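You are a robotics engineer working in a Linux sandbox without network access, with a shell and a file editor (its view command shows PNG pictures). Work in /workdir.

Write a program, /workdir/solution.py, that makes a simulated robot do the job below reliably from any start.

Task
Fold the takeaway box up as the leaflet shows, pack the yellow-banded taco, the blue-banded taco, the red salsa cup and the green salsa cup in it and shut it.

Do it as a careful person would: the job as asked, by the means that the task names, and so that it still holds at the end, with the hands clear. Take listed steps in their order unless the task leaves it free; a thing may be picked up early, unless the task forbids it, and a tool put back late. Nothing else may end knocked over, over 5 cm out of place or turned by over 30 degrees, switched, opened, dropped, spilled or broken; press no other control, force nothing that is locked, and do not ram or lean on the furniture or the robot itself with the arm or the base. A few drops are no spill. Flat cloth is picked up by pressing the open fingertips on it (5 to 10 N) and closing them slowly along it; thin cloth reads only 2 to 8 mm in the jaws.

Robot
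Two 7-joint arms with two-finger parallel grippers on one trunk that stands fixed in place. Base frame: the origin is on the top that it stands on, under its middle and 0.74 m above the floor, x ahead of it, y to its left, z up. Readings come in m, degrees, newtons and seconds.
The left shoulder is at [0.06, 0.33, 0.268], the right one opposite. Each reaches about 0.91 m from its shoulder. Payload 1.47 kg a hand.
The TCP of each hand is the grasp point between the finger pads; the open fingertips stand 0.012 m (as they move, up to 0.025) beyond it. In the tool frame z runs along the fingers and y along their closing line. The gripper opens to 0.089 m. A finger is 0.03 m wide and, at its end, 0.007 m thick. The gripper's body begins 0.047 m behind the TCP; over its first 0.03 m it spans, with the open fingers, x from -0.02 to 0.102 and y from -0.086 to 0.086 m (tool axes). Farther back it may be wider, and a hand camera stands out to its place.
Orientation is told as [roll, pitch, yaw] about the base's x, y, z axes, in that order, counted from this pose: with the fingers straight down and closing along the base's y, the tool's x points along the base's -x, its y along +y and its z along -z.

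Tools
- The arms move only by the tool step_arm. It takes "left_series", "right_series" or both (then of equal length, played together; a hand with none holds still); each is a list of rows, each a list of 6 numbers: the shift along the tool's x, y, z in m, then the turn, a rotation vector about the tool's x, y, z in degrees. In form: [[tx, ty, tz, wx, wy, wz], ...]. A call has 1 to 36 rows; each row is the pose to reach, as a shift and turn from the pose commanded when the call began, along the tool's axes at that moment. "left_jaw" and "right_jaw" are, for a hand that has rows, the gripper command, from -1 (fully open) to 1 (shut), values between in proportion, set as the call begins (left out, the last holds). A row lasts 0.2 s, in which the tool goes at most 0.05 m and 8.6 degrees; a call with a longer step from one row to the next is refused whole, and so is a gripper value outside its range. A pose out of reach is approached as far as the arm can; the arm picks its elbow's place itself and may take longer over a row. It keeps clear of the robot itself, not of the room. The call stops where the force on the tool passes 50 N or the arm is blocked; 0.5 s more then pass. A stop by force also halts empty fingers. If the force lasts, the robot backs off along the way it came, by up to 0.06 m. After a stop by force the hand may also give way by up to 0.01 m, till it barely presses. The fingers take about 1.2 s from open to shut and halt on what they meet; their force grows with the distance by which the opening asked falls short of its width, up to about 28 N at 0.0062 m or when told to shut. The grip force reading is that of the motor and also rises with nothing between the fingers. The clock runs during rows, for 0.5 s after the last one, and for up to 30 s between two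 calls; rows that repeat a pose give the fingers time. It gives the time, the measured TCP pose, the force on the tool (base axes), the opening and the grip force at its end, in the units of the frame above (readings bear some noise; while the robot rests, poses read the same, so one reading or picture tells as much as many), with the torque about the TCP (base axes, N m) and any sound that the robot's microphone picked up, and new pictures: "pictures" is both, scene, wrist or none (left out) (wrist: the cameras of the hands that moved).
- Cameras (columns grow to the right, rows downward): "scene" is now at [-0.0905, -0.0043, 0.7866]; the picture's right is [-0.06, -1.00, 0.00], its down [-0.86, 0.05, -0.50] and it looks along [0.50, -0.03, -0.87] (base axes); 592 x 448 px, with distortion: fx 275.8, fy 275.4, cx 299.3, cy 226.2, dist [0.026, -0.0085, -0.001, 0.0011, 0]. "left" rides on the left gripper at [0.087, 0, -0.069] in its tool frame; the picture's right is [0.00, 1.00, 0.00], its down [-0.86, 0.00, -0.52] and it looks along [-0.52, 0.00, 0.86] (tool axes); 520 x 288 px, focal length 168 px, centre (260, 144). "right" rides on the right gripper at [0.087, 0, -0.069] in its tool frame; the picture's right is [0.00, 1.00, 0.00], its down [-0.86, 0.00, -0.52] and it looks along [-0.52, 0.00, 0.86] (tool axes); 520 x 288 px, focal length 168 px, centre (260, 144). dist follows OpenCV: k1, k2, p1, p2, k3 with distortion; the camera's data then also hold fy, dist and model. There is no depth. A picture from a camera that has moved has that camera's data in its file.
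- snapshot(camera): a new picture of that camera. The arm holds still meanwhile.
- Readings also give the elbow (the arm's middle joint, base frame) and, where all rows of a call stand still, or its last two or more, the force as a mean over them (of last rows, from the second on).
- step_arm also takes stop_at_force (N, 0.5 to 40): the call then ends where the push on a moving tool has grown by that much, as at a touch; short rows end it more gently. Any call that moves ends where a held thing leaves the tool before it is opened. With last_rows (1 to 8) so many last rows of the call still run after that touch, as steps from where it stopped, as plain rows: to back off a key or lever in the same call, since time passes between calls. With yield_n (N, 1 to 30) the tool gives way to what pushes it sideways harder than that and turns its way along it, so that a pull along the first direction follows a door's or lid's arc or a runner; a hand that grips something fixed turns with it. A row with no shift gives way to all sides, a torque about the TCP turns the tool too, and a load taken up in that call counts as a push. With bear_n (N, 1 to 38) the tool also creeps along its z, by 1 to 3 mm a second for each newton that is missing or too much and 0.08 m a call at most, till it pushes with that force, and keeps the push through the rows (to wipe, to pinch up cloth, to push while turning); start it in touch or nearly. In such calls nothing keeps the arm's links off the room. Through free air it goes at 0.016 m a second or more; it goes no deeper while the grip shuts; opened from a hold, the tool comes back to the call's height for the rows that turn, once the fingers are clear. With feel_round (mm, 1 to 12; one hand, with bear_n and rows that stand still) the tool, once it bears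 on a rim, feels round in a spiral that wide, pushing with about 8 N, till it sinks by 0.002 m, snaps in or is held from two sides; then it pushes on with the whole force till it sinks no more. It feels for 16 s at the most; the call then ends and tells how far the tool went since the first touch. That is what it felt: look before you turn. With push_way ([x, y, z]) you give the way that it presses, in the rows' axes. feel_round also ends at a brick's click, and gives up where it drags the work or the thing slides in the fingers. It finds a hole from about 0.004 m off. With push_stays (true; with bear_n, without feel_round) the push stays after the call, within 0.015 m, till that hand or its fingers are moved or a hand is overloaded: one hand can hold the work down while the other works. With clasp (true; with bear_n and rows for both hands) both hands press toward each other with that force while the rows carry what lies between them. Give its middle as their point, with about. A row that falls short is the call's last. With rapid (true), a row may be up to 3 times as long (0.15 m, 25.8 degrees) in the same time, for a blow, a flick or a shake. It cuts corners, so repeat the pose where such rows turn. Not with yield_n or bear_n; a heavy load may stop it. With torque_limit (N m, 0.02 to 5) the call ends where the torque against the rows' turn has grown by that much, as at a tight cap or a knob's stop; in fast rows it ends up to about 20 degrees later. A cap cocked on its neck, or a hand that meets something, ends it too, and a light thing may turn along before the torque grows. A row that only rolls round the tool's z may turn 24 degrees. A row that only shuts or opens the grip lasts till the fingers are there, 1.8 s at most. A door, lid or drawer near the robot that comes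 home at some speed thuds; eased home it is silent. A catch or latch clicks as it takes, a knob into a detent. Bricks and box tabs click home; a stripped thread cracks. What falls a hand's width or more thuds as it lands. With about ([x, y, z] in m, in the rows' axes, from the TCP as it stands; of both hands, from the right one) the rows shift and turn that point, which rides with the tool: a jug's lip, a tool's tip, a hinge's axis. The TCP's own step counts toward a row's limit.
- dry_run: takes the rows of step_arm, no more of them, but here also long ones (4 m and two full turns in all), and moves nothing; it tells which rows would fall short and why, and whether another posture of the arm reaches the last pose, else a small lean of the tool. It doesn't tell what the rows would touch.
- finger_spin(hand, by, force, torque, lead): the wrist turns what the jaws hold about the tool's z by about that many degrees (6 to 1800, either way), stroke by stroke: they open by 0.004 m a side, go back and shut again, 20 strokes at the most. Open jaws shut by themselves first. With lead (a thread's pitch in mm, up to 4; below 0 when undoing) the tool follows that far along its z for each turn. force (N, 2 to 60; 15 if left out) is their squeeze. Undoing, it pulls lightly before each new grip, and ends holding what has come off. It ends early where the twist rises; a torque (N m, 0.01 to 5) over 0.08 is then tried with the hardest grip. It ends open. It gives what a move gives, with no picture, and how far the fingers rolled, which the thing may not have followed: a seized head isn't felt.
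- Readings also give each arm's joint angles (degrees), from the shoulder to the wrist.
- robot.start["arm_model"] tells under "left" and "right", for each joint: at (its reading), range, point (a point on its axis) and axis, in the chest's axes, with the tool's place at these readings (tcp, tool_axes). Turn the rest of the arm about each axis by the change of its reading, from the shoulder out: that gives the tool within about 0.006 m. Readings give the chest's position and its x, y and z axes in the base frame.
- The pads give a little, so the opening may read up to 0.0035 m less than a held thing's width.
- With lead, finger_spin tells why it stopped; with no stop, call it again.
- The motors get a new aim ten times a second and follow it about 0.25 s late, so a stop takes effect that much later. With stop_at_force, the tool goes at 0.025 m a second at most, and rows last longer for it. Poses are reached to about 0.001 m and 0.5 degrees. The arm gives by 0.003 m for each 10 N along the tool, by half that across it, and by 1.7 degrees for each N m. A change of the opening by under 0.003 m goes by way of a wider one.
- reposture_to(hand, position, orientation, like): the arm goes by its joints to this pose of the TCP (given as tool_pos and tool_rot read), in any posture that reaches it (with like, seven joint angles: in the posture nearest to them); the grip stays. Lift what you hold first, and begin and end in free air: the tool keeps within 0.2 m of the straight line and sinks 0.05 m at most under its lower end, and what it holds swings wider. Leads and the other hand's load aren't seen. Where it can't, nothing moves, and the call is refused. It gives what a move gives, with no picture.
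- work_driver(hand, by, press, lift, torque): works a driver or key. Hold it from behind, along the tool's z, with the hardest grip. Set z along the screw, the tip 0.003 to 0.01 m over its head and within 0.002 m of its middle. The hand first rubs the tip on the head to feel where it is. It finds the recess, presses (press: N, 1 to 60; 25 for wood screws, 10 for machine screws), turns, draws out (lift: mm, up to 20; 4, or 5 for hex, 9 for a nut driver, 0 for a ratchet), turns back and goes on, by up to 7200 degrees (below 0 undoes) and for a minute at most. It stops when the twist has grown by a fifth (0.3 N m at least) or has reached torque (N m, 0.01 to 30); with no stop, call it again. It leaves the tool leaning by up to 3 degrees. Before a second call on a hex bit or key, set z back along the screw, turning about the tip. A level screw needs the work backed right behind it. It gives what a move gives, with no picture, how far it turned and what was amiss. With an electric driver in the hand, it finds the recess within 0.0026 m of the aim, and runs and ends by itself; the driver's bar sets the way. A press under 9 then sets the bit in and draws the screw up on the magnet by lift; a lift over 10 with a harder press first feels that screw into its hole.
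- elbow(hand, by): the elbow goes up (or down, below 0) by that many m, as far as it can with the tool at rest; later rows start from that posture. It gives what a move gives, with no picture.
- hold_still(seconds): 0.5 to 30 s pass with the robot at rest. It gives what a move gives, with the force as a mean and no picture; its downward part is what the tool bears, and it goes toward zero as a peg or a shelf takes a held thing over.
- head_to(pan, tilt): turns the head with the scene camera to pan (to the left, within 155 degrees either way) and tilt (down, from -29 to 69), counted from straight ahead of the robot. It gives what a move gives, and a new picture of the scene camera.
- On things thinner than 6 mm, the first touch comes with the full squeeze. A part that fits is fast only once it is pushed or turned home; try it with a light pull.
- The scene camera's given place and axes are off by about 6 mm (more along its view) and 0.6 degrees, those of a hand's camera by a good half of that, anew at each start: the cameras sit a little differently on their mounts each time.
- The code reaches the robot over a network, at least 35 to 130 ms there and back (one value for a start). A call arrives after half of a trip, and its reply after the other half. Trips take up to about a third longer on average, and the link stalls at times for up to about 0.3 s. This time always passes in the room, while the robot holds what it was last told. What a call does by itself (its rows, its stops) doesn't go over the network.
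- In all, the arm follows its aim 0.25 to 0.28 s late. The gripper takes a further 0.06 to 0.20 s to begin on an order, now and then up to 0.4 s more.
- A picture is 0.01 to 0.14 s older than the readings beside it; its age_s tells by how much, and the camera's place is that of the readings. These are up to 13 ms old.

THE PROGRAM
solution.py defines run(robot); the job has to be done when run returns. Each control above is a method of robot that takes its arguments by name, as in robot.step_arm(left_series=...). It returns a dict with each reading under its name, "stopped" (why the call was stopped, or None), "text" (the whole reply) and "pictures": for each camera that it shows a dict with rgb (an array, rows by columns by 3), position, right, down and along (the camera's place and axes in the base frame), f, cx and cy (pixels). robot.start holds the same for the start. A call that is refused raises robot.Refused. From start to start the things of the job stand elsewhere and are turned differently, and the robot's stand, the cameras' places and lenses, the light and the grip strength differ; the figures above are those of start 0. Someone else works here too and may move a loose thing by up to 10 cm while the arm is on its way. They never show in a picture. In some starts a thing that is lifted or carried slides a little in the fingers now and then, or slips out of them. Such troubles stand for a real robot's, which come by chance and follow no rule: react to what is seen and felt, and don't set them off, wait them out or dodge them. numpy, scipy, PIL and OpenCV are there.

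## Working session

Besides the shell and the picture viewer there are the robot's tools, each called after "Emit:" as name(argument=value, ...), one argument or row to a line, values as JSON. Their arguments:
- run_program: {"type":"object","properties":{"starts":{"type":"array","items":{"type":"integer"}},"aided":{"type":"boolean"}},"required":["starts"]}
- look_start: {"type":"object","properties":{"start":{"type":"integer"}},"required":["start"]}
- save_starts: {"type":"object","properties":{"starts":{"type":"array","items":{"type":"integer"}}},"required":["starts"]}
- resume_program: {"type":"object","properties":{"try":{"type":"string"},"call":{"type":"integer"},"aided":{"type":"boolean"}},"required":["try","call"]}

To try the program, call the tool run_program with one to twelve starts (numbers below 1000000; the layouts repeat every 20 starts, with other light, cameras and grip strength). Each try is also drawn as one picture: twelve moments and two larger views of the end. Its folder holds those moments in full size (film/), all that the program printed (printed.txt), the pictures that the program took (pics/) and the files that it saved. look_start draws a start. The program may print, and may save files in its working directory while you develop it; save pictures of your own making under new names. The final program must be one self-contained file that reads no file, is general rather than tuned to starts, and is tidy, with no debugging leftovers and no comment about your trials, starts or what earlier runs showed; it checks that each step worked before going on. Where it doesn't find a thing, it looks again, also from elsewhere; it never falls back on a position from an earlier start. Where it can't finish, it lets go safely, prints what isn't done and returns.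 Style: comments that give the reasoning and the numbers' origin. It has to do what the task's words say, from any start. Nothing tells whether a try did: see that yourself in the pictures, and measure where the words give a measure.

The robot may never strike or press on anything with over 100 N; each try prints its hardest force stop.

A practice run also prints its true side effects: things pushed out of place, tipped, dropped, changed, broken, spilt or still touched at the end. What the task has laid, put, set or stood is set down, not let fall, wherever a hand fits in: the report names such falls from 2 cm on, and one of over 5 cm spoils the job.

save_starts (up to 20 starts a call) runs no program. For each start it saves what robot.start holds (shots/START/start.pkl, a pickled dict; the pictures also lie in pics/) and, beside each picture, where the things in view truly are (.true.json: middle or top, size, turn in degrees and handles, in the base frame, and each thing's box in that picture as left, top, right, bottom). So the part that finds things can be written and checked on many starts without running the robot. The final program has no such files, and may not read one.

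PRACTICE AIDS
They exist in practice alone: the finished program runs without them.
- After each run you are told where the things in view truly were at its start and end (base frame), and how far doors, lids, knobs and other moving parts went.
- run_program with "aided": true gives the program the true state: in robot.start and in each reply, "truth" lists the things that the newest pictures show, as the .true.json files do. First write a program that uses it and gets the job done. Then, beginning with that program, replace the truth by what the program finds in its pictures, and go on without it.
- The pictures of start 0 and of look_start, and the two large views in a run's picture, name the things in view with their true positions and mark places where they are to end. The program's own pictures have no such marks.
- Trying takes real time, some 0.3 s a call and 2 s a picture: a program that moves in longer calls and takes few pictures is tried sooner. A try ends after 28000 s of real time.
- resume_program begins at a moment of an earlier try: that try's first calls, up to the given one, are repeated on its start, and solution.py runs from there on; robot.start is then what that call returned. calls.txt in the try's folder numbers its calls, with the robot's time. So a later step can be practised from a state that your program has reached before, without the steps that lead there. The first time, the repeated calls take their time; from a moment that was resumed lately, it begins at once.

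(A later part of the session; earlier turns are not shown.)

Emit:
run_program(
  starts=[310,330,350,308,309,311,306,305,302,319,315,317],
  aided=true,
)

```text
start 310: the program ran to its end; ended at 1132 s after 539 calls; force stops 0; side effects: none; picture: runs/091_start310/film.png
truly, at the start (base frame, m): takeaway box middle [0.244, 0.046, 0.002], turned 65.0 degrees; yellow-banded taco middle [0.276, -0.335, 0.014], turned -30.0 degrees; takeaway box inside top [0.241, 0.047, 0.003], turned 65.0 degrees; blue-banded taco middle [0.053, -0.225, 0.014], turned 156.0 degrees; red salsa cup middle [0.191, 0.285, 0.015], turned 161.0 degrees; green salsa cup middle [0.244, 0.399, 0.015], turned -3.0 degrees; takeaway box right inner wall middle [0.326, 0.219, 0.002], turned to 0.0 degrees (shut 90.0, open 0.0); takeaway box right wall top middle [0.312, 0.19, 0.002], turned to 0.0 degrees (shut 90.0, open 0.0); takeaway box right front ear middle [0.38, 0.118, 0.002], turned to -0.0 degrees (shut 90.0, open 0.0); takeaway box right outer wall middle [0.299, 0.161, 0.002], turned to 0.0 degrees (shut 90.0, open 0.0); takeaway box left front ear middle [0.274, -0.105, 0.002], turned to -0.0 degrees (shut 90.0, open 0.0); takeaway box front wall middle [0.328, 0.006, 0.002], turned to 0.0 degrees (shut 90.0, open 0.0); takeaway box right back ear middle [0.214, 0.196, 0.002], turned to 0.0 degrees (shut 90.0, open 0.0); takeaway box left outer wall middle [0.19, -0.07, 0.002], turned to 0.0 degrees (shut 90.0, open 0.0); takeaway box left wall top middle [0.176, -0.099, 0.002], turned to 0.0 degrees (shut 90.0, open 0.0); takeaway box left inner wall middle [0.162, -0.128, 0.002], turned to 0.0 degrees (shut 90.0, open 0.0)
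truly, at the end (base frame, m): takeaway box right wall top middle [0.325, 0.097, 0.06], turned to 89.2 degrees (shut 90.0, open 0.0); takeaway box left wall top middle [0.322, -0.093, 0.06], turned to 89.5 degrees (shut 90.0, open 0.0); takeaway box right lid wing middle [0.326, 0.087, 0.036], turned to 94.6 degrees (shut 90.0, open 0.0); takeaway box right outer wall middle [0.325, 0.1, 0.031], turned to 89.5 degrees (shut 90.0, open 0.0); takeaway box left lid wing middle [0.323, -0.083, 0.036], turned to 95.8 degrees (shut 90.0, open 0.0); takeaway box left outer wall middle [0.322, -0.097, 0.031], turned to 89.5 degrees (shut 90.0, open 0.0); takeaway box right inner wall middle [0.325, 0.093, 0.031], turned to 90.1 degrees (shut 90.0, open 0.0); takeaway box left inner wall middle [0.322, -0.09, 0.031], turned to 89.8 degrees (shut 90.0, open 0.0); takeaway box lid middle [0.323, 0.002, 0.057], turned to 90.8 degrees (shut 90.0, open 0.0); takeaway box front wall middle [0.388, 0.001, 0.03], turned to 89.0 degrees (shut 90.0, open 0.0); takeaway box back wall middle [0.26, 0.003, 0.031], turned to 91.3 degrees (shut 90.0, open 0.0)
truly, parts that move: takeaway box right inner wall turns from 90 (shut) to 0 (open) degrees: 0 at the start, 0 to 109.6 on the way, 90.1 at the end; takeaway box right wall top turns from 90 (shut) to 0 (open) degrees: 0 at the start, 0 to 98.2 on the way, 89.2 at the end; takeaway box right front ear turns from 90 (shut) to 0 (open) degrees: -0 at the start, -56.2 to 150.5 on the way, 89.6 at the end; takeaway box right outer wall turns from 90 (shut) to 0 (open) degrees: 0 at the start, -0.1 to 90.4 on the way, 89.5 at the end; takeaway box left front ear turns from 90 (shut) to 0 (open) degrees: -0 at the start, -56.2 to 150.4 on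 the way, 89.6 at the end; takeaway box front wall turns from 90 (shut) to 0 (open) degrees: 0 at the start, 0 to 154 on the way, 89 at the end; takeaway box right back ear turns from 90 (shut) to 0 (open) degrees: 0 at the start, -27.8 to 146.3 on the way, 89.5 at the end; takeaway box left outer wall turns from 90 (shut) to 0 (open) degrees: 0 at the start, 0 to 90.4 on the way, 89.5 at the end
The box is folded, packed and shut.

start 330: the program ran to its end; ended at 1180 s after 563 calls; force stops 0; side effects: none; picture: runs/091_start330/film.png
truly, at the start (base frame, m): takeaway box middle [0.244, 0.046, 0.002], turned 65.0 degrees; yellow-banded taco middle [0.276, -0.335, 0.014], turned -30.0 degrees; takeaway box inside top [0.24, 0.047, 0.003], turned 65.0 degrees; blue-banded taco middle [0.053, -0.225, 0.014], turned 156.0 degrees; red salsa cup middle [0.191, 0.285, 0.015], turned 161.0 degrees; green salsa cup middle [0.244, 0.399, 0.015], turned -3.0 degrees; takeaway box right inner wall middle [0.326, 0.219, 0.002], turned to 0.0 degrees (shut 90.0, open 0.0); takeaway box right wall top middle [0.312, 0.19, 0.002], turned to 0.0 degrees (shut 90.0, open 0.0); takeaway box left front ear middle [0.274, -0.105, 0.002], turned to -0.0 degrees (shut 90.0, open 0.0); takeaway box right front ear middle [0.38, 0.118, 0.002], turned to -0.0 degrees (shut 90.0, open 0.0); takeaway box front wall middle [0.328, 0.006, 0.002], turned to 0.0 degrees (shut 90.0, open 0.0); takeaway box right outer wall middle [0.299, 0.161, 0.002], turned to 0.0 degrees (shut 90.0, open 0.0); takeaway box right back ear middle [0.214, 0.196, 0.002], turned to 0.0 degrees (shut 90.0, open 0.0); takeaway box left outer wall middle [0.19, -0.07, 0.002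], turned to 0.0 degrees (shut 90.0, open 0.0); takeaway box left wall top middle [0.176, -0.099, 0.002], turned to 0.0 degrees (shut 90.0, open 0.0); takeaway box left inner wall middle [0.162, -0.128, 0.002], turned to 0.0 degrees (shut 90.0, open 0.0)
truly, at the end (base frame, m): takeaway box right wall top middle [0.326, 0.095, 0.06], turned to 82.2 degrees (shut 90.0, open 0.0); takeaway box left wall top middle [0.322, -0.095, 0.06], turned to 81.0 degrees (shut 90.0, open 0.0); takeaway box right lid wing middle [0.326, 0.084, 0.036], turned to 95.9 degrees (shut 90.0, open 0.0); takeaway box right outer wall middle [0.326, 0.098, 0.031], turned to 89.6 degrees (shut 90.0, open 0.0); takeaway box left lid wing middle [0.323, -0.086, 0.036], turned to 94.3 degrees (shut 90.0, open 0.0); takeaway box right inner wall middle [0.326, 0.091, 0.032], turned to 97.1 degrees (shut 90.0, open 0.0); takeaway box left outer wall middle [0.322, -0.099, 0.031], turned to 89.6 degrees (shut 90.0, open 0.0); takeaway box left inner wall middle [0.322, -0.092, 0.032], turned to 98.2 degrees (shut 90.0, open 0.0); takeaway box lid middle [0.323, 0.0, 0.058], turned to 90.3 degrees (shut 90.0, open 0.0); takeaway box front wall middle [0.388, -0.002, 0.03], turned to 89.0 degrees (shut 90.0, open 0.0); takeaway box back wall middle [0.26, 0.001, 0.031], turned to 91.3 degrees (shut 90.0, open 0.0)
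truly, parts that move: takeaway box right inner wall turns from 90 (shut) to 0 (open) degrees: 0 at the start, 0 to 109.3 on the way, 97.1 at the end; takeaway box right wall top turns from 90 (shut) to 0 (open) degrees: 0 at the start, 0 to 98.2 on the way, 82.2 at the end; takeaway box left front ear turns from 90 (shut) to 0 (open) degrees: -0 at the start, -59.2 to 150.6 on the way, 89.6 at the end; takeaway box right front ear turns from 90 (shut) to 0 (open) degrees: -0 at the start, -59.2 to 151.7 on the way, 89.6 at the end; takeaway box front wall turns from 90 (shut) to 0 (open) degrees: 0 at the start, 0 to 154.9 on the way, 89 at the end; takeaway box right outer wall turns from 90 (shut) to 0 (open) degrees: 0 at the start, -0.1 to 90 on the way, 89.6 at the end; takeaway box right back ear turns from 90 (shut) to 0 (open) degrees: 0 at the start, -22.3 to 144.7 on the way, 89.5 at the end; takeaway box left outer wall turns from 90 (shut) to 0 (open) degrees: 0 at the start, 0 to 90 on the way, 89.6 at the end
The box is folded, packed and shut.

start 350: the program ran to its end; ended at 1131 s after 543 calls; force stops 0; side effects: none; picture: runs/091_start350/film.png
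truly, at the start (base frame, m): takeaway box middle [0.244, 0.046, 0.002], turned 65.0 degrees; yellow-banded taco middle [0.276, -0.335, 0.014], turned -30.0 degrees; takeaway box inside top [0.241, 0.047, 0.003], turned 65.0 degrees; blue-banded taco middle [0.053, -0.225, 0.014], turned 156.0 degrees; red salsa cup middle [0.191, 0.285, 0.015], turned 161.0 degrees; green salsa cup middle [0.244, 0.399, 0.015], turned -3.0 degrees; takeaway box right inner wall middle [0.326, 0.219, 0.002], turned to 0.0 degrees (shut 90.0, open 0.0); takeaway box left front ear middle [0.274, -0.105, 0.002], turned to -0.0 degrees (shut 90.0, open 0.0); takeaway box front wall middle [0.328, 0.006, 0.002], turned to 0.0 degrees (shut 90.0, open 0.0); takeaway box right wall top middle [0.312, 0.19, 0.002], turned to 0.0 degrees (shut 90.0, open 0.0); takeaway box right front ear middle [0.38, 0.118, 0.002], turned to -0.0 degrees (shut 90.0, open 0.0); takeaway box right outer wall middle [0.299, 0.161, 0.002], turned to 0.0 degrees (shut 90.0, open 0.0); takeaway box left outer wall middle [0.19, -0.07, 0.002], turned to 0.0 degrees (shut 90.0, open 0.0); takeaway box right back ear middle [0.214, 0.196, 0.002], turned to 0.0 degrees (shut 90.0, open 0.0); takeaway box left wall top middle [0.176, -0.099, 0.002], turned to 0.0 degrees (shut 90.0, open 0.0); takeaway box left inner wall middle [0.162, -0.128, 0.002], turned to 0.0 degrees (shut 90.0, open 0.0)
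truly, at the end (base frame, m): takeaway box right wall top middle [0.324, 0.096, 0.06], turned to 81.5 degrees (shut 90.0, open 0.0); takeaway box left wall top middle [0.321, -0.094, 0.06], turned to 85.1 degrees (shut 90.0, open 0.0); takeaway box right outer wall middle [0.324, 0.1, 0.031], turned to 89.6 degrees (shut 90.0, open 0.0); takeaway box right inner wall middle [0.324, 0.093, 0.032], turned to 97.8 degrees (shut 90.0, open 0.0); takeaway box left lid wing middle [0.322, -0.083, 0.036], turned to 96.6 degrees (shut 90.0, open 0.0); takeaway box left outer wall middle [0.321, -0.097, 0.031], turned to 89.5 degrees (shut 90.0, open 0.0); takeaway box left inner wall middle [0.321, -0.09, 0.032], turned to 94.2 degrees (shut 90.0, open 0.0); takeaway box lid middle [0.322, 0.001, 0.057], turned to 90.8 degrees (shut 90.0, open 0.0); takeaway box front wall middle [0.387, 0.0, 0.03], turned to 89.1 degrees (shut 90.0, open 0.0); takeaway box back wall middle [0.259, 0.002, 0.031], turned to 91.3 degrees (shut 90.0, open 0.0)
truly, parts that move: takeaway box right inner wall turns from 90 (shut) to 0 (open) degrees: 0 at the start, 0 to 109.3 on the way, 97.8 at the end; takeaway box left front ear turns from 90 (shut) to 0 (open) degrees: -0 at the start, -63 to 151.1 on the way, 89.6 at the end; takeaway box front wall turns from 90 (shut) to 0 (open) degrees: 0 at the start, 0 to 156.1 on the way, 89.1 at the end; takeaway box right wall top turns from 90 (shut) to 0 (open) degrees: 0 at the start, 0 to 97.9 on the way, 81.5 at the end; takeaway box right front ear turns from 90 (shut) to 0 (open) degrees: -0 at the start, -63 to 146.9 on the way, 89.6 at the end; takeaway box right outer wall turns from 90 (shut) to 0 (open) degrees: 0 at the start, -0.1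 to 90.4 on the way, 89.6 at the end; takeaway box left outer wall turns from 90 (shut) to 0 (open) degrees: 0 at the start, 0 to 90.4 on the way, 89.5 at the end; takeaway box right back ear turns from 90 (shut) to 0 (open) degrees: 0 at the start, -27.8 to 147.7 on the way, 89.5 at the end
The box is folded, packed and shut.

start 308: the program ran to its end; ended at 1208 s after 576 calls; force stops 0; side effects: none; picture: runs/091_start308/film.png
truly, at the start (base frame, m): takeaway box middle [0.259, 0.098, 0.002], turned 115.0 degrees; yellow-banded taco middle [0.043, -0.164, 0.014], turned 147.0 degrees; takeaway box inside top [0.255, 0.097, 0.003], turned 115.0 degrees; blue-banded taco middle [0.303, -0.311, 0.014], turned -159.0 degrees; red salsa cup middle [0.329, 0.368, 0.015], turned 52.0 degrees; takeaway box right front ear middle [0.29, 0.249, 0.002], turned to -0.0 degrees (shut 90.0, open 0.0); takeaway box left front ear middle [0.394, 0.025, 0.002], turned to -0.0 degrees (shut 90.0, open 0.0); takeaway box left inner wall middle [0.339, -0.075, 0.002], turned to 0.0 degrees (shut 90.0, open 0.0); takeaway box left wall top middle [0.326, -0.047, 0.002], turned to 0.0 degrees (shut 90.0, open 0.0); takeaway box left outer wall middle [0.312, -0.017, 0.002], turned to 0.0 degrees (shut 90.0, open 0.0); takeaway box right inner wall middle [0.178, 0.272, 0.002], turned to 0.0 degrees (shut 90.0, open 0.0); takeaway box front wall middle [0.343, 0.137, 0.002], turned to 0.0 degrees (shut 90.0, open 0.0); takeaway box right wall top middle [0.191, 0.243, 0.002], turned to 0.0 degrees (shut 90.0, open 0.0); takeaway box right outer wall middle [0.205, 0.214, 0.002], turned to 0.0 degrees (shut 90.0, open 0.0); takeaway box left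 back ear middle [0.227, -0.052, 0.002], turned to 0.0 degrees (shut 90.0, open 0.0); takeaway box back wall middle [0.174, 0.059, 0.002], turned to -0.0 degrees (shut 90.0, open 0.0)
truly, at the end (base frame, m): takeaway box left wall top middle [0.322, -0.097, 0.06], turned to 88.9 degrees (shut 90.0, open 0.0); takeaway box right wall top middle [0.321, 0.093, 0.059], turned to 91.8 degrees (shut 90.0, open 0.0); takeaway box left outer wall middle [0.322, -0.101, 0.031], turned to 89.5 degrees (shut 90.0, open 0.0); takeaway box left lid wing middle [0.322, -0.087, 0.036], turned to 96.0 degrees (shut 90.0, open 0.0); takeaway box right outer wall middle [0.321, 0.096, 0.031], turned to 89.5 degrees (shut 90.0, open 0.0); takeaway box right lid wing middle [0.322, 0.082, 0.036], turned to 96.9 degrees (shut 90.0, open 0.0); takeaway box left inner wall middle [0.322, -0.093, 0.031], turned to 90.4 degrees (shut 90.0, open 0.0); takeaway box right inner wall middle [0.321, 0.089, 0.031], turned to 87.5 degrees (shut 90.0, open 0.0); takeaway box lid middle [0.321, -0.002, 0.057], turned to 90.8 degrees (shut 90.0, open 0.0); takeaway box front wall middle [0.386, -0.002, 0.03], turned to 89.1 degrees (shut 90.0, open 0.0); takeaway box back wall middle [0.258, -0.002, 0.031], turned to 91.3 degrees (shut 90.0, open 0.0)
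truly, parts that move: takeaway box right front ear turns from 90 (shut) to 0 (open) degrees: -0 at the start, -62.9 to 153.3 on the way, 89.6 at the end; takeaway box left front ear turns from 90 (shut) to 0 (open) degrees: -0 at the start, -62.9 to 149.8 on the way, 89.6 at the end; takeaway box left inner wall turns from 90 (shut) to 0 (open) degrees: 0 at the start, 0 to 109.2 on the way, 90.4 at the end; takeaway box left wall top turns from 90 (shut) to 0 (open) degrees: 0 at the start, 0 to 98 on the way, 88.9 at the end; takeaway box left outer wall turns from 90 (shut) to 0 (open) degrees: 0 at the start, 0 to 90.4 on the way, 89.5 at the end; takeaway box right inner wall turns from 90 (shut) to 0 (open) degrees: 0 at the start, 0 to 109.8 on the way, 87.5 at the end; takeaway box front wall turns from 90 (shut) to 0 (open) degrees: 0 at the start, 0 to 156 on the way, 89.1 at the end; takeaway box right wall top turns from 90 (shut) to 0 (open) degrees: 0 at the start, 0 to 98.8 on the way, 91.8 at the end
While trying to pack the yellow-banded taco: stopped in row 11 (right hand): the held thing left the tool; the commanded pose is now the measured one.
While trying to pack the blue-banded taco: stopped in row 8 (right hand): the held thing left the tool; the commanded pose is now the measured one.
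The box is folded, packed and shut.

start 309: the program ran to its end; ended at 1176 s after 545 calls; force stops 0; side effects: none; picture: runs/091_start309/film.png
truly, at the start (base frame, m): takeaway box middle [0.252, 0.03, 0.002], turned 53.0 degrees; yellow-banded taco middle [0.269, -0.341, 0.014], turned 116.0 degrees; takeaway box inside top [0.248, 0.032, 0.003], turned 53.0 degrees; blue-banded taco middle [0.076, -0.186, 0.014], turned 151.0 degrees; red salsa cup middle [0.239, 0.415, 0.015], turned 137.0 degrees; green salsa cup middle [0.327, 0.348, 0.015], turned 154.0 degrees; takeaway box front wall middle [0.326, -0.026, 0.002], turned to 0.0 degrees (shut 90.0, open 0.0); takeaway box right front ear middle [0.399, 0.074, 0.002], turned to -0.0 degrees (shut 90.0, open 0.0); takeaway box left front ear middle [0.251, -0.124, 0.002], turned to -0.0 degrees (shut 90.0, open 0.0); takeaway box right inner wall middle [0.367, 0.183, 0.002], turned to 0.0 degrees (shut 90.0, open 0.0); takeaway box right wall top middle [0.348, 0.158, 0.002], turned to 0.0 degrees (shut 90.0, open 0.0); takeaway box right back ear middle [0.252, 0.184, 0.002], turned to 0.0 degrees (shut 90.0, open 0.0); takeaway box right outer wall middle [0.328, 0.132, 0.002], turned to 0.0 degrees (shut 90.0, open 0.0); takeaway box left outer wall middle [0.175, -0.072, 0.002], turned to 0.0 degrees (shut 90.0, open 0.0); takeaway box right lid wing middle [0.168, 0.228, 0.002], turned to 0.0 degrees (shut 90.0, open 0.0); takeaway box left wall top middle [0.156, -0.098, 0.002], turned to 0.0 degrees (shut 90.0, open 0.0)
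truly, at the end (base frame, m): takeaway box right wall top middle [0.325, 0.092, 0.06], turned to 86.0 degrees (shut 90.0, open 0.0); takeaway box left wall top middle [0.327, -0.098, 0.06], turned to 85.9 degrees (shut 90.0, open 0.0); takeaway box right outer wall middle [0.325, 0.096, 0.031], turned to 89.5 degrees (shut 90.0, open 0.0); takeaway box right lid wing middle [0.326, 0.082, 0.036], turned to 97.0 degrees (shut 90.0, open 0.0); takeaway box left outer wall middle [0.327, -0.101, 0.031], turned to 89.5 degrees (shut 90.0, open 0.0); takeaway box right inner wall middle [0.325, 0.089, 0.031], turned to 93.3 degrees (shut 90.0, open 0.0); takeaway box left inner wall middle [0.327, -0.094, 0.031], turned to 93.4 degrees (shut 90.0, open 0.0); takeaway box lid middle [0.326, -0.003, 0.057], turned to 90.8 degrees (shut 90.0, open 0.0); takeaway box front wall middle [0.391, -0.002, 0.03], turned to 89.0 degrees (shut 90.0, open 0.0); takeaway box back wall middle [0.263, -0.003, 0.031], turned to 91.3 degrees (shut 90.0, open 0.0)
truly, parts that move: takeaway box front wall turns from 90 (shut) to 0 (open) degrees: 0 at the start, 0 to 154.6 on the way, 89 at the end; takeaway box right front ear turns from 90 (shut) to 0 (open) degrees: -0 at the start, -58.2 to 146.8 on the way, 89.6 at the end; takeaway box left front ear turns from 90 (shut) to 0 (open) degrees: -0 at the start, -58.2 to 152.1 on the way, 89.6 at the end; takeaway box right inner wall turns from 90 (shut) to 0 (open) degrees: 0 at the start, 0 to 108.4 on the way, 93.3 at the end; takeaway box right wall top turns from 90 (shut) to 0 (open) degrees: 0 at the start, 0 to 98 on the way, 86 at the end; takeaway box right back ear turns from 90 (shut) to 0 (open) degrees: 0 at the start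, -27.8 to 153.8 on the way, 89.5 at the end; takeaway box right outer wall turns from 90 (shut) to 0 (open) degrees: 0 at the start, -0.1 to 90.4 on the way, 89.5 at the end; takeaway box left outer wall turns from 90 (shut) to 0 (open) degrees: 0 at the start, 0 to 90.1 on the way, 89.5 at the end
The box is folded, packed and shut.

start 311: the program ran to its end; ended at 1270 s after 589 calls; force stops 1, the hardest at 51 N; side effects: none; picture: runs/091_start311/film.png
truly, at the start (base frame, m): takeaway box middle [0.169, -0.104, 0.002], turned 73.0 degrees; yellow-banded taco middle [0.245, -0.364, 0.014], turned 169.0 degrees; takeaway box inside top [0.165, -0.103, 0.003], turned 73.0 degrees; blue-banded taco middle [0.057, -0.479, 0.014], turned -73.0 degrees; red salsa cup middle [0.13, 0.202, 0.015], turned -150.0 degrees; green salsa cup middle [0.203, 0.212, 0.015], turned 7.0 degrees; takeaway box right front ear middle [0.293, -0.014, 0.002], turned to -0.0 degrees (shut 90.0, open 0.0); takeaway box front wall middle [0.257, -0.132, 0.002], turned to 0.0 degrees (shut 90.0, open 0.0); takeaway box right wall top middle [0.216, 0.048, 0.002], turned to 0.0 degrees (shut 90.0, open 0.0); takeaway box right inner wall middle [0.226, 0.079, 0.002], turned to 0.0 degrees (shut 90.0, open 0.0); takeaway box right outer wall middle [0.207, 0.018, 0.002], turned to 0.0 degrees (shut 90.0, open 0.0); takeaway box left front ear middle [0.22, -0.249, 0.002], turned to -0.0 degrees (shut 90.0, open 0.0); takeaway box right back ear middle [0.118, 0.041, 0.002], turned to 0.0 degrees (shut 90.0, open 0.0)
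truly, at the end (base frame, m): takeaway box left wall top middle [0.279, -0.102, 0.06], turned to 90.1 degrees (shut 90.0, open 0.0); takeaway box right wall top middle [0.271, 0.088, 0.06], turned to 86.7 degrees (shut 90.0, open 0.0); takeaway box left outer wall middle [0.279, -0.106, 0.031], turned to 89.5 degrees (shut 90.0, open 0.0); takeaway box left lid wing middle [0.279, -0.092, 0.036], turned to 94.6 degrees (shut 90.0, open 0.0); takeaway box left inner wall middle [0.279, -0.099, 0.031], turned to 89.2 degrees (shut 90.0, open 0.0); takeaway box right lid wing middle [0.272, 0.077, 0.036], turned to 96.8 degrees (shut 90.0, open 0.0); takeaway box right outer wall middle [0.271, 0.091, 0.031], turned to 89.5 degrees (shut 90.0, open 0.0); takeaway box right inner wall middle [0.271, 0.084, 0.031], turned to 92.6 degrees (shut 90.0, open 0.0); takeaway box lid middle [0.275, -0.007, 0.057], turned to 90.9 degrees (shut 90.0, open 0.0); takeaway box front wall middle [0.34, -0.005, 0.03], turned to 89.2 degrees (shut 90.0, open 0.0); takeaway box back wall middle [0.212, -0.01, 0.031], turned to 91.2 degrees (shut 90.0, open 0.0)
truly, parts that move: takeaway box right front ear turns from 90 (shut) to 0 (open) degrees: -0 at the start, -51.3 to 150.4 on the way, 89.6 at the end; takeaway box front wall turns from 90 (shut) to 0 (open) degrees: 0 at the start, 0 to 152.6 on the way, 89.2 at the end; takeaway box right wall top turns from 90 (shut) to 0 (open) degrees: 0 at the start, 0 to 97.7 on the way, 86.7 at the end; takeaway box right inner wall turns from 90 (shut) to 0 (open) degrees: 0 at the start, 0 to 109.7 on the way, 92.6 at the end; takeaway box right outer wall turns from 90 (shut) to 0 (open) degrees: 0 at the start, -0.1 to 90.4 on the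 way, 89.5 at the end; takeaway box left front ear turns from 90 (shut) to 0 (open) degrees: -0 at the start, -51.3 to 151.6 on the way, 89.6 at the end; takeaway box right back ear turns from 90 (shut) to 0 (open) degrees: 0 at the start, -27.8 to 147.8 on the way, 89.5 at the end; takeaway box left outer wall turns from 90 (shut) to 0 (open) degrees: 0 at the start, 0 to 90.4 on the way, 89.5 at the end
While trying to crease the back wall: stopped in row 6 (right hand): the force on the tool passed its limit at 51 N (the readings are from after the stop); the commanded pose is now the measured one.
The box is folded, packed and shut.

start 306: the program ran to its end; ended at 1145 s after 546 calls; force stops 0; side effects: none; picture: runs/091_start306/film.png
truly, at the start (base frame, m): takeaway box middle [0.182, -0.067, 0.002], turned 120.0 degrees; yellow-banded taco middle [0.23, -0.381, 0.014], turned -167.0 degrees; takeaway box inside top [0.178, -0.069, 0.003], turned 120.0 degrees; blue-banded taco middle [0.113, -0.494, 0.014], turned -22.0 degrees; red salsa cup middle [0.284, 0.193, 0.015], turned 54.0 degrees; green salsa cup middle [0.2, 0.219, 0.015], turned 139.0 degrees; takeaway box left front ear middle [0.323, -0.128, 0.002], turned to -0.0 degrees (shut 90.0, open 0.0); takeaway box front wall middle [0.262, -0.02, 0.002], turned to 0.0 degrees (shut 90.0, open 0.0); takeaway box right front ear middle [0.199, 0.086, 0.002], turned to -0.0 degrees (shut 90.0, open 0.0); takeaway box left outer wall middle [0.246, -0.177, 0.002], turned to 0.0 degrees (shut 90.0, open 0.0); takeaway box left wall top middle [0.262, -0.205, 0.002], turned to 0.0 degrees (shut 90.0, open 0.0); takeaway box left inner wall middle [0.278, -0.233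, 0.002], turned to 0.0 degrees (shut 90.0, open 0.0)
truly, at the end (base frame, m): takeaway box left wall top middle [0.277, -0.118, 0.06], turned to 81.6 degrees (shut 90.0, open 0.0); takeaway box right wall top middle [0.27, 0.072, 0.06], turned to 87.4 degrees (shut 90.0, open 0.0); takeaway box left outer wall middle [0.278, -0.121, 0.031], turned to 89.6 degrees (shut 90.0, open 0.0); takeaway box left inner wall middle [0.277, -0.114, 0.032], turned to 97.6 degrees (shut 90.0, open 0.0); takeaway box right lid wing middle [0.271, 0.063, 0.036], turned to 94.2 degrees (shut 90.0, open 0.0); takeaway box right outer wall middle [0.27, 0.076, 0.031], turned to 89.5 degrees (shut 90.0, open 0.0); takeaway box right inner wall middle [0.27, 0.069, 0.031], turned to 91.9 degrees (shut 90.0, open 0.0); takeaway box lid middle [0.273, -0.023, 0.057], turned to 90.8 degrees (shut 90.0, open 0.0); takeaway box front wall middle [0.338, -0.02, 0.03], turned to 89.0 degrees (shut 90.0, open 0.0); takeaway box back wall middle [0.21, -0.025, 0.031], turned to 91.3 degrees (shut 90.0, open 0.0)
truly, parts that move: takeaway box left front ear turns from 90 (shut) to 0 (open) degrees: -0 at the start, -59.4 to 151.5 on the way, 89.6 at the end; takeaway box front wall turns from 90 (shut) to 0 (open) degrees: 0 at the start, 0 to 155 on the way, 89 at the end; takeaway box right front ear turns from 90 (shut) to 0 (open) degrees: -0 at the start, -59.4 to 149.6 on the way, 89.6 at the end; takeaway box left outer wall turns from 90 (shut) to 0 (open) degrees: 0 at the start, -0.1 to 90.3 on the way, 89.6 at the end; takeaway box left wall top turns from 90 (shut) to 0 (open) degrees: 0 at the start, 0 to 97.9 on the way, 81.6 at the end; takeaway box left inner wall turns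 from 90 (shut) to 0 (open) degrees: 0 at the start, 0 to 109.9 on the way, 97.6 at the end; takeaway box right inner wall turns from 90 (shut) to 0 (open) degrees: 0 at the start, 0 to 109.7 on the way, 91.9 at the end; takeaway box right wall top turns from 90 (shut) to 0 (open) degrees: 0 at the start, 0 to 98 on the way, 87.4 at the end
The box is folded, packed and shut.

start 305: the program ran to its end; ended at 1206 s after 560 calls; force stops 0; side effects: none; picture: runs/091_start305/film.png
truly, at the start (base frame, m): takeaway box middle [0.25, 0.051, 0.002], turned 86.0 degrees; yellow-banded taco middle [0.077, -0.144, 0.014], turned 110.0 degrees; takeaway box inside top [0.246, 0.051, 0.003], turned 86.0 degrees; blue-banded taco middle [0.208, -0.247, 0.014], turned -72.0 degrees; red salsa cup middle [0.276, 0.365, 0.015], turned 160.0 degrees; green salsa cup middle [0.314, 0.476, 0.015], turned 38.0 degrees; takeaway box front wall middle [0.343, 0.044, 0.002], turned to 0.0 degrees (shut 90.0, open 0.0); takeaway box left front ear middle [0.333, -0.079, 0.002], turned to -0.0 degrees (shut 90.0, open 0.0); takeaway box right inner wall middle [0.264, 0.242, 0.002], turned to 0.0 degrees (shut 90.0, open 0.0); takeaway box right front ear middle [0.351, 0.167, 0.002], turned to -0.0 degrees (shut 90.0, open 0.0); takeaway box right wall top middle [0.262, 0.21, 0.002], turned to 0.0 degrees (shut 90.0, open 0.0); takeaway box left outer wall middle [0.241, -0.076, 0.002], turned to 0.0 degrees (shut 90.0, open 0.0); takeaway box left wall top middle [0.238, -0.108, 0.002], turned to 0.0 degrees (shut 90.0, open 0.0); takeaway box right outer wall middle [0.26, 0.178, 0.002], turned to 0.0 degrees (shut 90.0, open 0.0); takeaway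 box left inner wall middle [0.236, -0.14, 0.002], turned to 0.0 degrees (shut 90.0, open 0.0); takeaway box right back ear middle [0.168, 0.181, 0.002], turned to 0.0 degrees (shut 90.0, open 0.0)
truly, at the end (base frame, m): takeaway box right wall top middle [0.341, 0.097, 0.06], turned to 81.9 degrees (shut 90.0, open 0.0); takeaway box left wall top middle [0.338, -0.093, 0.06], turned to 90.2 degrees (shut 90.0, open 0.0); takeaway box right outer wall middle [0.341, 0.1, 0.031], turned to 89.6 degrees (shut 90.0, open 0.0); takeaway box right inner wall middle [0.341, 0.093, 0.032], turned to 97.3 degrees (shut 90.0, open 0.0); takeaway box left lid wing middle [0.339, -0.083, 0.036], turned to 95.1 degrees (shut 90.0, open 0.0); takeaway box left outer wall middle [0.338, -0.097, 0.031], turned to 89.5 degrees (shut 90.0, open 0.0); takeaway box left inner wall middle [0.338, -0.089, 0.031], turned to 89.1 degrees (shut 90.0, open 0.0); takeaway box lid middle [0.34, 0.002, 0.057], turned to 90.8 degrees (shut 90.0, open 0.0); takeaway box front wall middle [0.404, 0.001, 0.03], turned to 89.0 degrees (shut 90.0, open 0.0); takeaway box back wall middle [0.276, 0.003, 0.031], turned to 91.3 degrees (shut 90.0, open 0.0)
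truly, parts that move: takeaway box front wall turns from 90 (shut) to 0 (open) degrees: 0 at the start, 0 to 153.4 on the way, 89 at the end; takeaway box left front ear turns from 90 (shut) to 0 (open) degrees: -0 at the start, -54 to 150.3 on the way, 89.6 at the end; takeaway box right inner wall turns from 90 (shut) to 0 (open) degrees: 0 at the start, 0 to 109.8 on the way, 97.3 at the end; takeaway box right front ear turns from 90 (shut) to 0 (open) degrees: -0 at the start, -54 to 150.6 on the way, 89.6 at the end; takeaway box right wall top turns from 90 (shut) to 0 (open) degrees: 0 at the start, 0 to 98.7 on the way, 81.9 at the end; takeaway box left outer wall turns from 90 (shut) to 0 (open) degrees: 0 at the start, 0 to 90.4 on the way, 89.5 at the end; takeaway box left wall top turns from 90 (shut) to 0 (open) degrees: 0 at the start, 0 to 98 on the way, 90.2 at the end; takeaway box right outer wall turns from 90 (shut) to 0 (open) degrees: 0 at the start, -0.1 to 90.2 on the way, 89.6 at the end
While trying to pack the yellow-banded taco: stopped in row 9 (right hand): the held thing left the tool; the commanded pose is now the measured one.
The box is folded, packed and shut.

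start 302: the program ran to its end; ended at 1186 s after 551 calls; force stops 0; side effects: none; picture: runs/091_start302/film.png
truly, at the start (base frame, m): takeaway box middle [0.255, -0.085, 0.002], turned 79.0 degrees; yellow-banded taco middle [0.343, -0.319, 0.014], turned -39.0 degrees; takeaway box inside top [0.251, -0.085, 0.003], turned 79.0 degrees; blue-banded taco middle [0.219, -0.377, 0.014], turned -79.0 degrees; red salsa cup middle [0.097, 0.193, 0.015], turned -146.0 degrees; green salsa cup middle [0.19, 0.233, 0.015], turned 37.0 degrees; takeaway box right front ear middle [0.368, 0.019, 0.002], turned to -0.0 degrees (shut 90.0, open 0.0); takeaway box front wall middle [0.346, -0.103, 0.002], turned to 0.0 degrees (shut 90.0, open 0.0); takeaway box left front ear middle [0.322, -0.224, 0.002], turned to -0.0 degrees (shut 90.0, open 0.0); takeaway box right wall top middle [0.285, 0.072, 0.002], turned to 0.0 degrees (shut 90.0, open 0.0); takeaway box right inner wall middle [0.291, 0.103, 0.002], turned to 0.0 degrees (shut 90.0, open 0.0); takeaway box right outer wall middle [0.279, 0.04, 0.002], turned to 0.0 degrees (shut 90.0, open 0.0); takeaway box left inner wall middle [0.219, -0.274, 0.002], turned to 0.0 degrees (shut 90.0, open 0.0); takeaway box left wall top middle [0.225, -0.243, 0.002], turned to 0.0 degrees (shut 90.0, open 0.0); takeaway box left outer wall middle [0.231, -0.211, 0.002], turned to 0.0 degrees (shut 90.0, open 0.0); takeaway box right back ear middle [0.188, 0.053, 0.002], turned to 0.0 degrees (shut 90.0, open 0.0)
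truly, at the end (base frame, m): takeaway box left wall top middle [0.325, -0.099, 0.06], turned to 85.8 degrees (shut 90.0, open 0.0); takeaway box right wall top middle [0.324, 0.091, 0.059], turned to 91.9 degrees (shut 90.0, open 0.0); takeaway box left lid wing middle [0.325, -0.089, 0.036], turned to 94.6 degrees (shut 90.0, open 0.0); takeaway box left outer wall middle [0.325, -0.102, 0.031], turned to 89.5 degrees (shut 90.0, open 0.0); takeaway box right outer wall middle [0.324, 0.095, 0.031], turned to 89.5 degrees (shut 90.0, open 0.0); takeaway box right lid wing middle [0.325, 0.081, 0.036], turned to 95.7 degrees (shut 90.0, open 0.0); takeaway box left inner wall middle [0.325, -0.095, 0.032], turned to 93.5 degrees (shut 90.0, open 0.0); takeaway box right inner wall middle [0.324, 0.088, 0.031], turned to 87.4 degrees (shut 90.0, open 0.0); takeaway box lid middle [0.324, -0.004, 0.057], turned to 90.8 degrees (shut 90.0, open 0.0); takeaway box front wall middle [0.389, -0.004, 0.03], turned to 89.0 degrees (shut 90.0, open 0.0); takeaway box back wall middle [0.261, -0.004, 0.031], turned to 91.3 degrees (shut 90.0, open 0.0)
truly, parts that move: takeaway box right front ear turns from 90 (shut) to 0 (open) degrees: -0 at the start, -57.8 to 149.9 on the way, 89.6 at the end; takeaway box front wall turns from 90 (shut) to 0 (open) degrees: 0 at the start, 0 to 154.5 on the way, 89 at the end; takeaway box left front ear turns from 90 (shut) to 0 (open) degrees: -0 at the start, -57.8 to 151.1 on the way, 89.6 at the end; takeaway box right wall top turns from 90 (shut) to 0 (open) degrees: 0 at the start, 0 to 97.8 on the way, 91.9 at the end; takeaway box right inner wall turns from 90 (shut) to 0 (open) degrees: 0 at the start, 0 to 110 on the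 way, 87.4 at the end; takeaway box right outer wall turns from 90 (shut) to 0 (open) degrees: 0 at the start, -0.1 to 90.4 on the way, 89.5 at the end; takeaway box left inner wall turns from 90 (shut) to 0 (open) degrees: 0 at the start, 0 to 108.5 on the way, 93.5 at the end; takeaway box left wall top turns from 90 (shut) to 0 (open) degrees: 0 at the start, 0 to 98.1 on the way, 85.8 at the end
The box is folded, packed and shut.

start 319: the program ran to its end; ended at 1166 s after 559 calls; force stops 0; side effects: none; picture: runs/091_start319/film.png
truly, at the start (base frame, m): takeaway box middle [0.209, -0.059, 0.002], turned 123.0 degrees; yellow-banded taco middle [0.221, -0.34, 0.014], turned 117.0 degrees; takeaway box inside top [0.205, -0.061, 0.003], turned 123.0 degrees; blue-banded taco middle [0.318, -0.328, 0.014], turned -92.0 degrees; red salsa cup middle [0.244, 0.24, 0.015], turned 18.0 degrees; green salsa cup middle [0.213, 0.369, 0.015], turned -107.0 degrees; takeaway box front wall middle [0.287, -0.009, 0.002], turned to 0.0 degrees (shut 90.0, open 0.0); takeaway box right front ear middle [0.219, 0.095, 0.002], turned to -0.0 degrees (shut 90.0, open 0.0); takeaway box left inner wall middle [0.312, -0.22, 0.002], turned to 0.0 degrees (shut 90.0, open 0.0); takeaway box left front ear middle [0.352, -0.113, 0.002], turned to -0.0 degrees (shut 90.0, open 0.0); takeaway box left wall top middle [0.295, -0.193, 0.002], turned to 0.0 degrees (shut 90.0, open 0.0); takeaway box left outer wall middle [0.277, -0.166, 0.002], turned to 0.0 degrees (shut 90.0, open 0.0); takeaway box left back ear middle [0.198, -0.212, 0.002], turned to 0.0 degrees (shut 90.0, open 0.0); takeaway box right outer wall middle [0.14, 0.049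, 0.002], turned to 0.0 degrees (shut 90.0, open 0.0); takeaway box right wall top middle [0.122, 0.076, 0.002], turned to 0.0 degrees (shut 90.0, open 0.0); takeaway box right inner wall middle [0.105, 0.103, 0.002], turned to 0.0 degrees (shut 90.0, open 0.0)
truly, at the end (base frame, m): takeaway box left wall top middle [0.327, -0.095, 0.06], turned to 86.7 degrees (shut 90.0, open 0.0); takeaway box right wall top middle [0.324, 0.096, 0.06], turned to 84.2 degrees (shut 90.0, open 0.0); takeaway box left outer wall middle [0.327, -0.098, 0.031], turned to 89.5 degrees (shut 90.0, open 0.0); takeaway box right lid wing middle [0.325, 0.085, 0.036], turned to 95.4 degrees (shut 90.0, open 0.0); takeaway box right outer wall middle [0.324, 0.099, 0.031], turned to 89.5 degrees (shut 90.0, open 0.0); takeaway box left inner wall middle [0.326, -0.091, 0.031], turned to 92.6 degrees (shut 90.0, open 0.0); takeaway box right inner wall middle [0.324, 0.092, 0.032], turned to 95.0 degrees (shut 90.0, open 0.0); takeaway box lid middle [0.325, 0.0, 0.057], turned to 90.8 degrees (shut 90.0, open 0.0); takeaway box front wall middle [0.39, 0.001, 0.03], turned to 89.1 degrees (shut 90.0, open 0.0); takeaway box back wall middle [0.262, 0.0, 0.031], turned to 91.3 degrees (shut 90.0, open 0.0)
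truly, parts that move: takeaway box front wall turns from 90 (shut) to 0 (open) degrees: 0 at the start, 0 to 155.8 on the way, 89.1 at the end; takeaway box right front ear turns from 90 (shut) to 0 (open) degrees: -0 at the start, -62.1 to 148.8 on the way, 89.6 at the end; takeaway box left inner wall turns from 90 (shut) to 0 (open) degrees: 0 at the start, 0 to 109.3 on the way, 92.6 at the end; takeaway box left front ear turns from 90 (shut) to 0 (open) degrees: -0 at the start, -62.1 to 151.2 on the way, 89.6 at the end; takeaway box left wall top turns from 90 (shut) to 0 (open) degrees: 0 at the start, 0 to 98.1 on the way, 86.7 at the end; takeaway box left outer wall turns from 90 (shut) to 0 (open) degrees: 0 at the start, 0 to 90.4 on the way, 89.5 at the end; takeaway box left back ear turns from 90 (shut) to 0 (open) degrees: 0 at the start, -27.8 to 141.8 on the way, 89.5 at the end; takeaway box right outer wall turns from 90 (shut) to 0 (open) degrees: 0 at the start, -0.1 to 90.2 on the way, 89.5 at the end
While trying to pack the green salsa cup: the green salsa cup is gone.
The box is folded, packed and shut.

start 315: the program ran to its end; ended at 1175 s after 557 calls; force stops 0; side effects: none; picture: runs/091_start315/film.png
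truly, at the start (base frame, m): takeaway box middle [0.2, -0.049, 0.002], turned 82.0 degrees; yellow-banded taco middle [0.205, -0.375, 0.014], turned -159.0 degrees; takeaway box inside top [0.196, -0.049, 0.003], turned 82.0 degrees; blue-banded taco middle [0.169, -0.497, 0.014], turned 57.0 degrees; red salsa cup middle [0.025, 0.221, 0.015], turned -139.0 degrees; green salsa cup middle [0.247, 0.258, 0.015], turned 175.0 degrees; takeaway box right front ear middle [0.308, 0.061, 0.002], turned to -0.0 degrees (shut 90.0, open 0.0); takeaway box front wall middle [0.292, -0.062, 0.002], turned to 0.0 degrees (shut 90.0, open 0.0); takeaway box left front ear middle [0.275, -0.184, 0.002], turned to -0.0 degrees (shut 90.0, open 0.0); takeaway box right outer wall middle [0.217, 0.077, 0.002], turned to 0.0 degrees (shut 90.0, open 0.0); takeaway box right wall top middle [0.222, 0.109, 0.002], turned to 0.0 degrees (shut 90.0, open 0.0); takeaway box right inner wall middle [0.226, 0.141, 0.002], turned to 0.0 degrees (shut 90.0, open 0.0); takeaway box left outer wall middle [0.183, -0.175, 0.002], turned to 0.0 degrees (shut 90.0, open 0.0); takeaway box left wall top middle [0.179, -0.208, 0.002], turned to 0.0 degrees (shut 90.0, open 0.0); takeaway box right back ear middle [0.126, 0.086, 0.002], turned to 0.0 degrees (shut 90.0, open 0.0); takeaway box back wall middle [0.108, -0.037, 0.002], turned to -0.0 degrees (shut 90.0, open 0.0)
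truly, at the end (base frame, m): takeaway box left wall top middle [0.28, -0.099, 0.06], turned to 87.4 degrees (shut 90.0, open 0.0); takeaway box right wall top middle [0.273, 0.091, 0.06], turned to 87.8 degrees (shut 90.0, open 0.0); takeaway box left lid wing middle [0.28, -0.089, 0.036], turned to 94.4 degrees (shut 90.0, open 0.0); takeaway box left outer wall middle [0.28, -0.102, 0.031], turned to 89.5 degrees (shut 90.0, open 0.0); takeaway box left inner wall middle [0.279, -0.095, 0.031], turned to 91.9 degrees (shut 90.0, open 0.0); takeaway box right lid wing middle [0.274, 0.081, 0.036], turned to 95.8 degrees (shut 90.0, open 0.0); takeaway box right outer wall middle [0.273, 0.094, 0.031], turned to 89.5 degrees (shut 90.0, open 0.0); takeaway box right inner wall middle [0.273, 0.087, 0.031], turned to 91.5 degrees (shut 90.0, open 0.0); takeaway box lid middle [0.276, -0.004, 0.058], turned to 90.3 degrees (shut 90.0, open 0.0); takeaway box front wall middle [0.341, -0.002, 0.03], turned to 89.0 degrees (shut 90.0, open 0.0); takeaway box back wall middle [0.213, -0.006, 0.031], turned to 91.3 degrees (shut 90.0, open 0.0)
truly, parts that move: takeaway box right front ear turns from 90 (shut) to 0 (open) degrees: -0 at the start, -58.1 to 149.3 on the way, 89.6 at the end; takeaway box front wall turns from 90 (shut) to 0 (open) degrees: 0 at the start, 0 to 154.6 on the way, 89 at the end; takeaway box left front ear turns from 90 (shut) to 0 (open) degrees: -0 at the start, -58.1 to 150.3 on the way, 89.6 at the end; takeaway box right outer wall turns from 90 (shut) to 0 (open) degrees: 0 at the start, 0 to 90.4 on the way, 89.5 at the end; takeaway box right wall top turns from 90 (shut) to 0 (open) degrees: 0 at the start, 0 to 98.4 on the way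, 87.8 at the end; takeaway box right inner wall turns from 90 (shut) to 0 (open) degrees: 0 at the start, 0 to 110 on the way, 91.5 at the end; takeaway box left outer wall turns from 90 (shut) to 0 (open) degrees: 0 at the start, -0.2 to 90.4 on the way, 89.5 at the end; takeaway box left wall top turns from 90 (shut) to 0 (open) degrees: 0 at the start, 0 to 98.1 on the way, 87.4 at the end
The box is folded, packed and shut.

start 317: the program ran to its end; ended at 1193 s after 553 calls; force stops 0; side effects: none; picture: runs/091_start317/film.png
truly, at the start (base frame, m): takeaway box middle [0.251, 0.046, 0.002], turned 106.0 degrees; yellow-banded taco middle [0.274, -0.207, 0.014], turned -153.0 degrees; takeaway box inside top [0.247, 0.045, 0.003], turned 106.0 degrees; blue-banded taco middle [0.325, -0.338, 0.014], turned -36.0 degrees; red salsa cup middle [0.304, 0.354, 0.015], turned 84.0 degrees; green salsa cup middle [0.215, 0.402, 0.015], turned 51.0 degrees; takeaway box left front ear middle [0.374, -0.047, 0.002], turned to -0.0 degrees (shut 90.0, open 0.0); takeaway box right front ear middle [0.305, 0.19, 0.002], turned to -0.0 degrees (shut 90.0, open 0.0); takeaway box front wall middle [0.34, 0.072, 0.002], turned to 0.0 degrees (shut 90.0, open 0.0); takeaway box right wall top middle [0.206, 0.199, 0.002], turned to 0.0 degrees (shut 90.0, open 0.0); takeaway box right inner wall middle [0.197, 0.23, 0.002], turned to 0.0 degrees (shut 90.0, open 0.0); takeaway box right outer wall middle [0.215, 0.168, 0.002], turned to 0.0 degrees (shut 90.0, open 0.0); takeaway box left inner wall middle [0.305, -0.138, 0.002], turned to 0.0 degrees (shut 90.0, open 0.0); takeaway box left wall top middle [0.296, -0.108, 0.002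], turned to 0.0 degrees (shut 90.0, open 0.0); takeaway box left outer wall middle [0.287, -0.077, 0.002], turned to 0.0 degrees (shut 90.0, open 0.0); takeaway box right back ear middle [0.128, 0.138, 0.002], turned to 0.0 degrees (shut 90.0, open 0.0)
truly, at the end (base frame, m): takeaway box left wall top middle [0.326, -0.062, 0.06], turned to 81.7 degrees (shut 90.0, open 0.0); takeaway box right wall top middle [0.323, 0.129, 0.06], turned to 90.9 degrees (shut 90.0, open 0.0); takeaway box right lid wing middle [0.324, 0.119, 0.036], turned to 92.5 degrees (shut 90.0, open 0.0); takeaway box right outer wall middle [0.323, 0.132, 0.031], turned to 89.5 degrees (shut 90.0, open 0.0); takeaway box left outer wall middle [0.326, -0.065, 0.031], turned to 89.6 degrees (shut 90.0, open 0.0); takeaway box left inner wall middle [0.326, -0.058, 0.032], turned to 97.6 degrees (shut 90.0, open 0.0); takeaway box right inner wall middle [0.323, 0.125, 0.031], turned to 88.4 degrees (shut 90.0, open 0.0); takeaway box lid middle [0.324, 0.033, 0.057], turned to 90.8 degrees (shut 90.0, open 0.0); takeaway box front wall middle [0.389, 0.034, 0.03], turned to 89.0 degrees (shut 90.0, open 0.0); takeaway box back wall middle [0.261, 0.033, 0.031], turned to 91.3 degrees (shut 90.0, open 0.0)
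truly, parts that move: takeaway box left front ear turns from 90 (shut) to 0 (open) degrees: -0 at the start, -45.6 to 152.1 on the way, 89.6 at the end; takeaway box right front ear turns from 90 (shut) to 0 (open) degrees: -0 at the start, -45.6 to 148.6 on the way, 89.6 at the end; takeaway box front wall turns from 90 (shut) to 0 (open) degrees: 0 at the start, 0 to 151.1 on the way, 89 at the end; takeaway box right wall top turns from 90 (shut) to 0 (open) degrees: 0 at the start, 0 to 98.1 on the way, 90.9 at the end; takeaway box right inner wall turns from 90 (shut) to 0 (open) degrees: 0 at the start, 0 to 108.9 on the way, 88.4 at the end; takeaway box right outer wall turns from 90 (shut) to 0 (open) degrees: 0 at the start, -0.1 to 90.4 on the way, 89.5 at the end; takeaway box left inner wall turns from 90 (shut) to 0 (open) degrees: 0 at the start, 0 to 107 on the way, 97.6 at the end; takeaway box left wall top turns from 90 (shut) to 0 (open) degrees: 0 at the start, 0 to 98.9 on the way, 81.7 at the end
The box is folded, packed and shut.
```

```bash
cd /workdir; ls; ls -d */ | head -50; ls tries 2>/dev/null | tail -20
```

```text
data
dev
pics
runs
shots
solution.py
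src
start0
data/
dev/
pics/
runs/
shots/
src/
start0/
```

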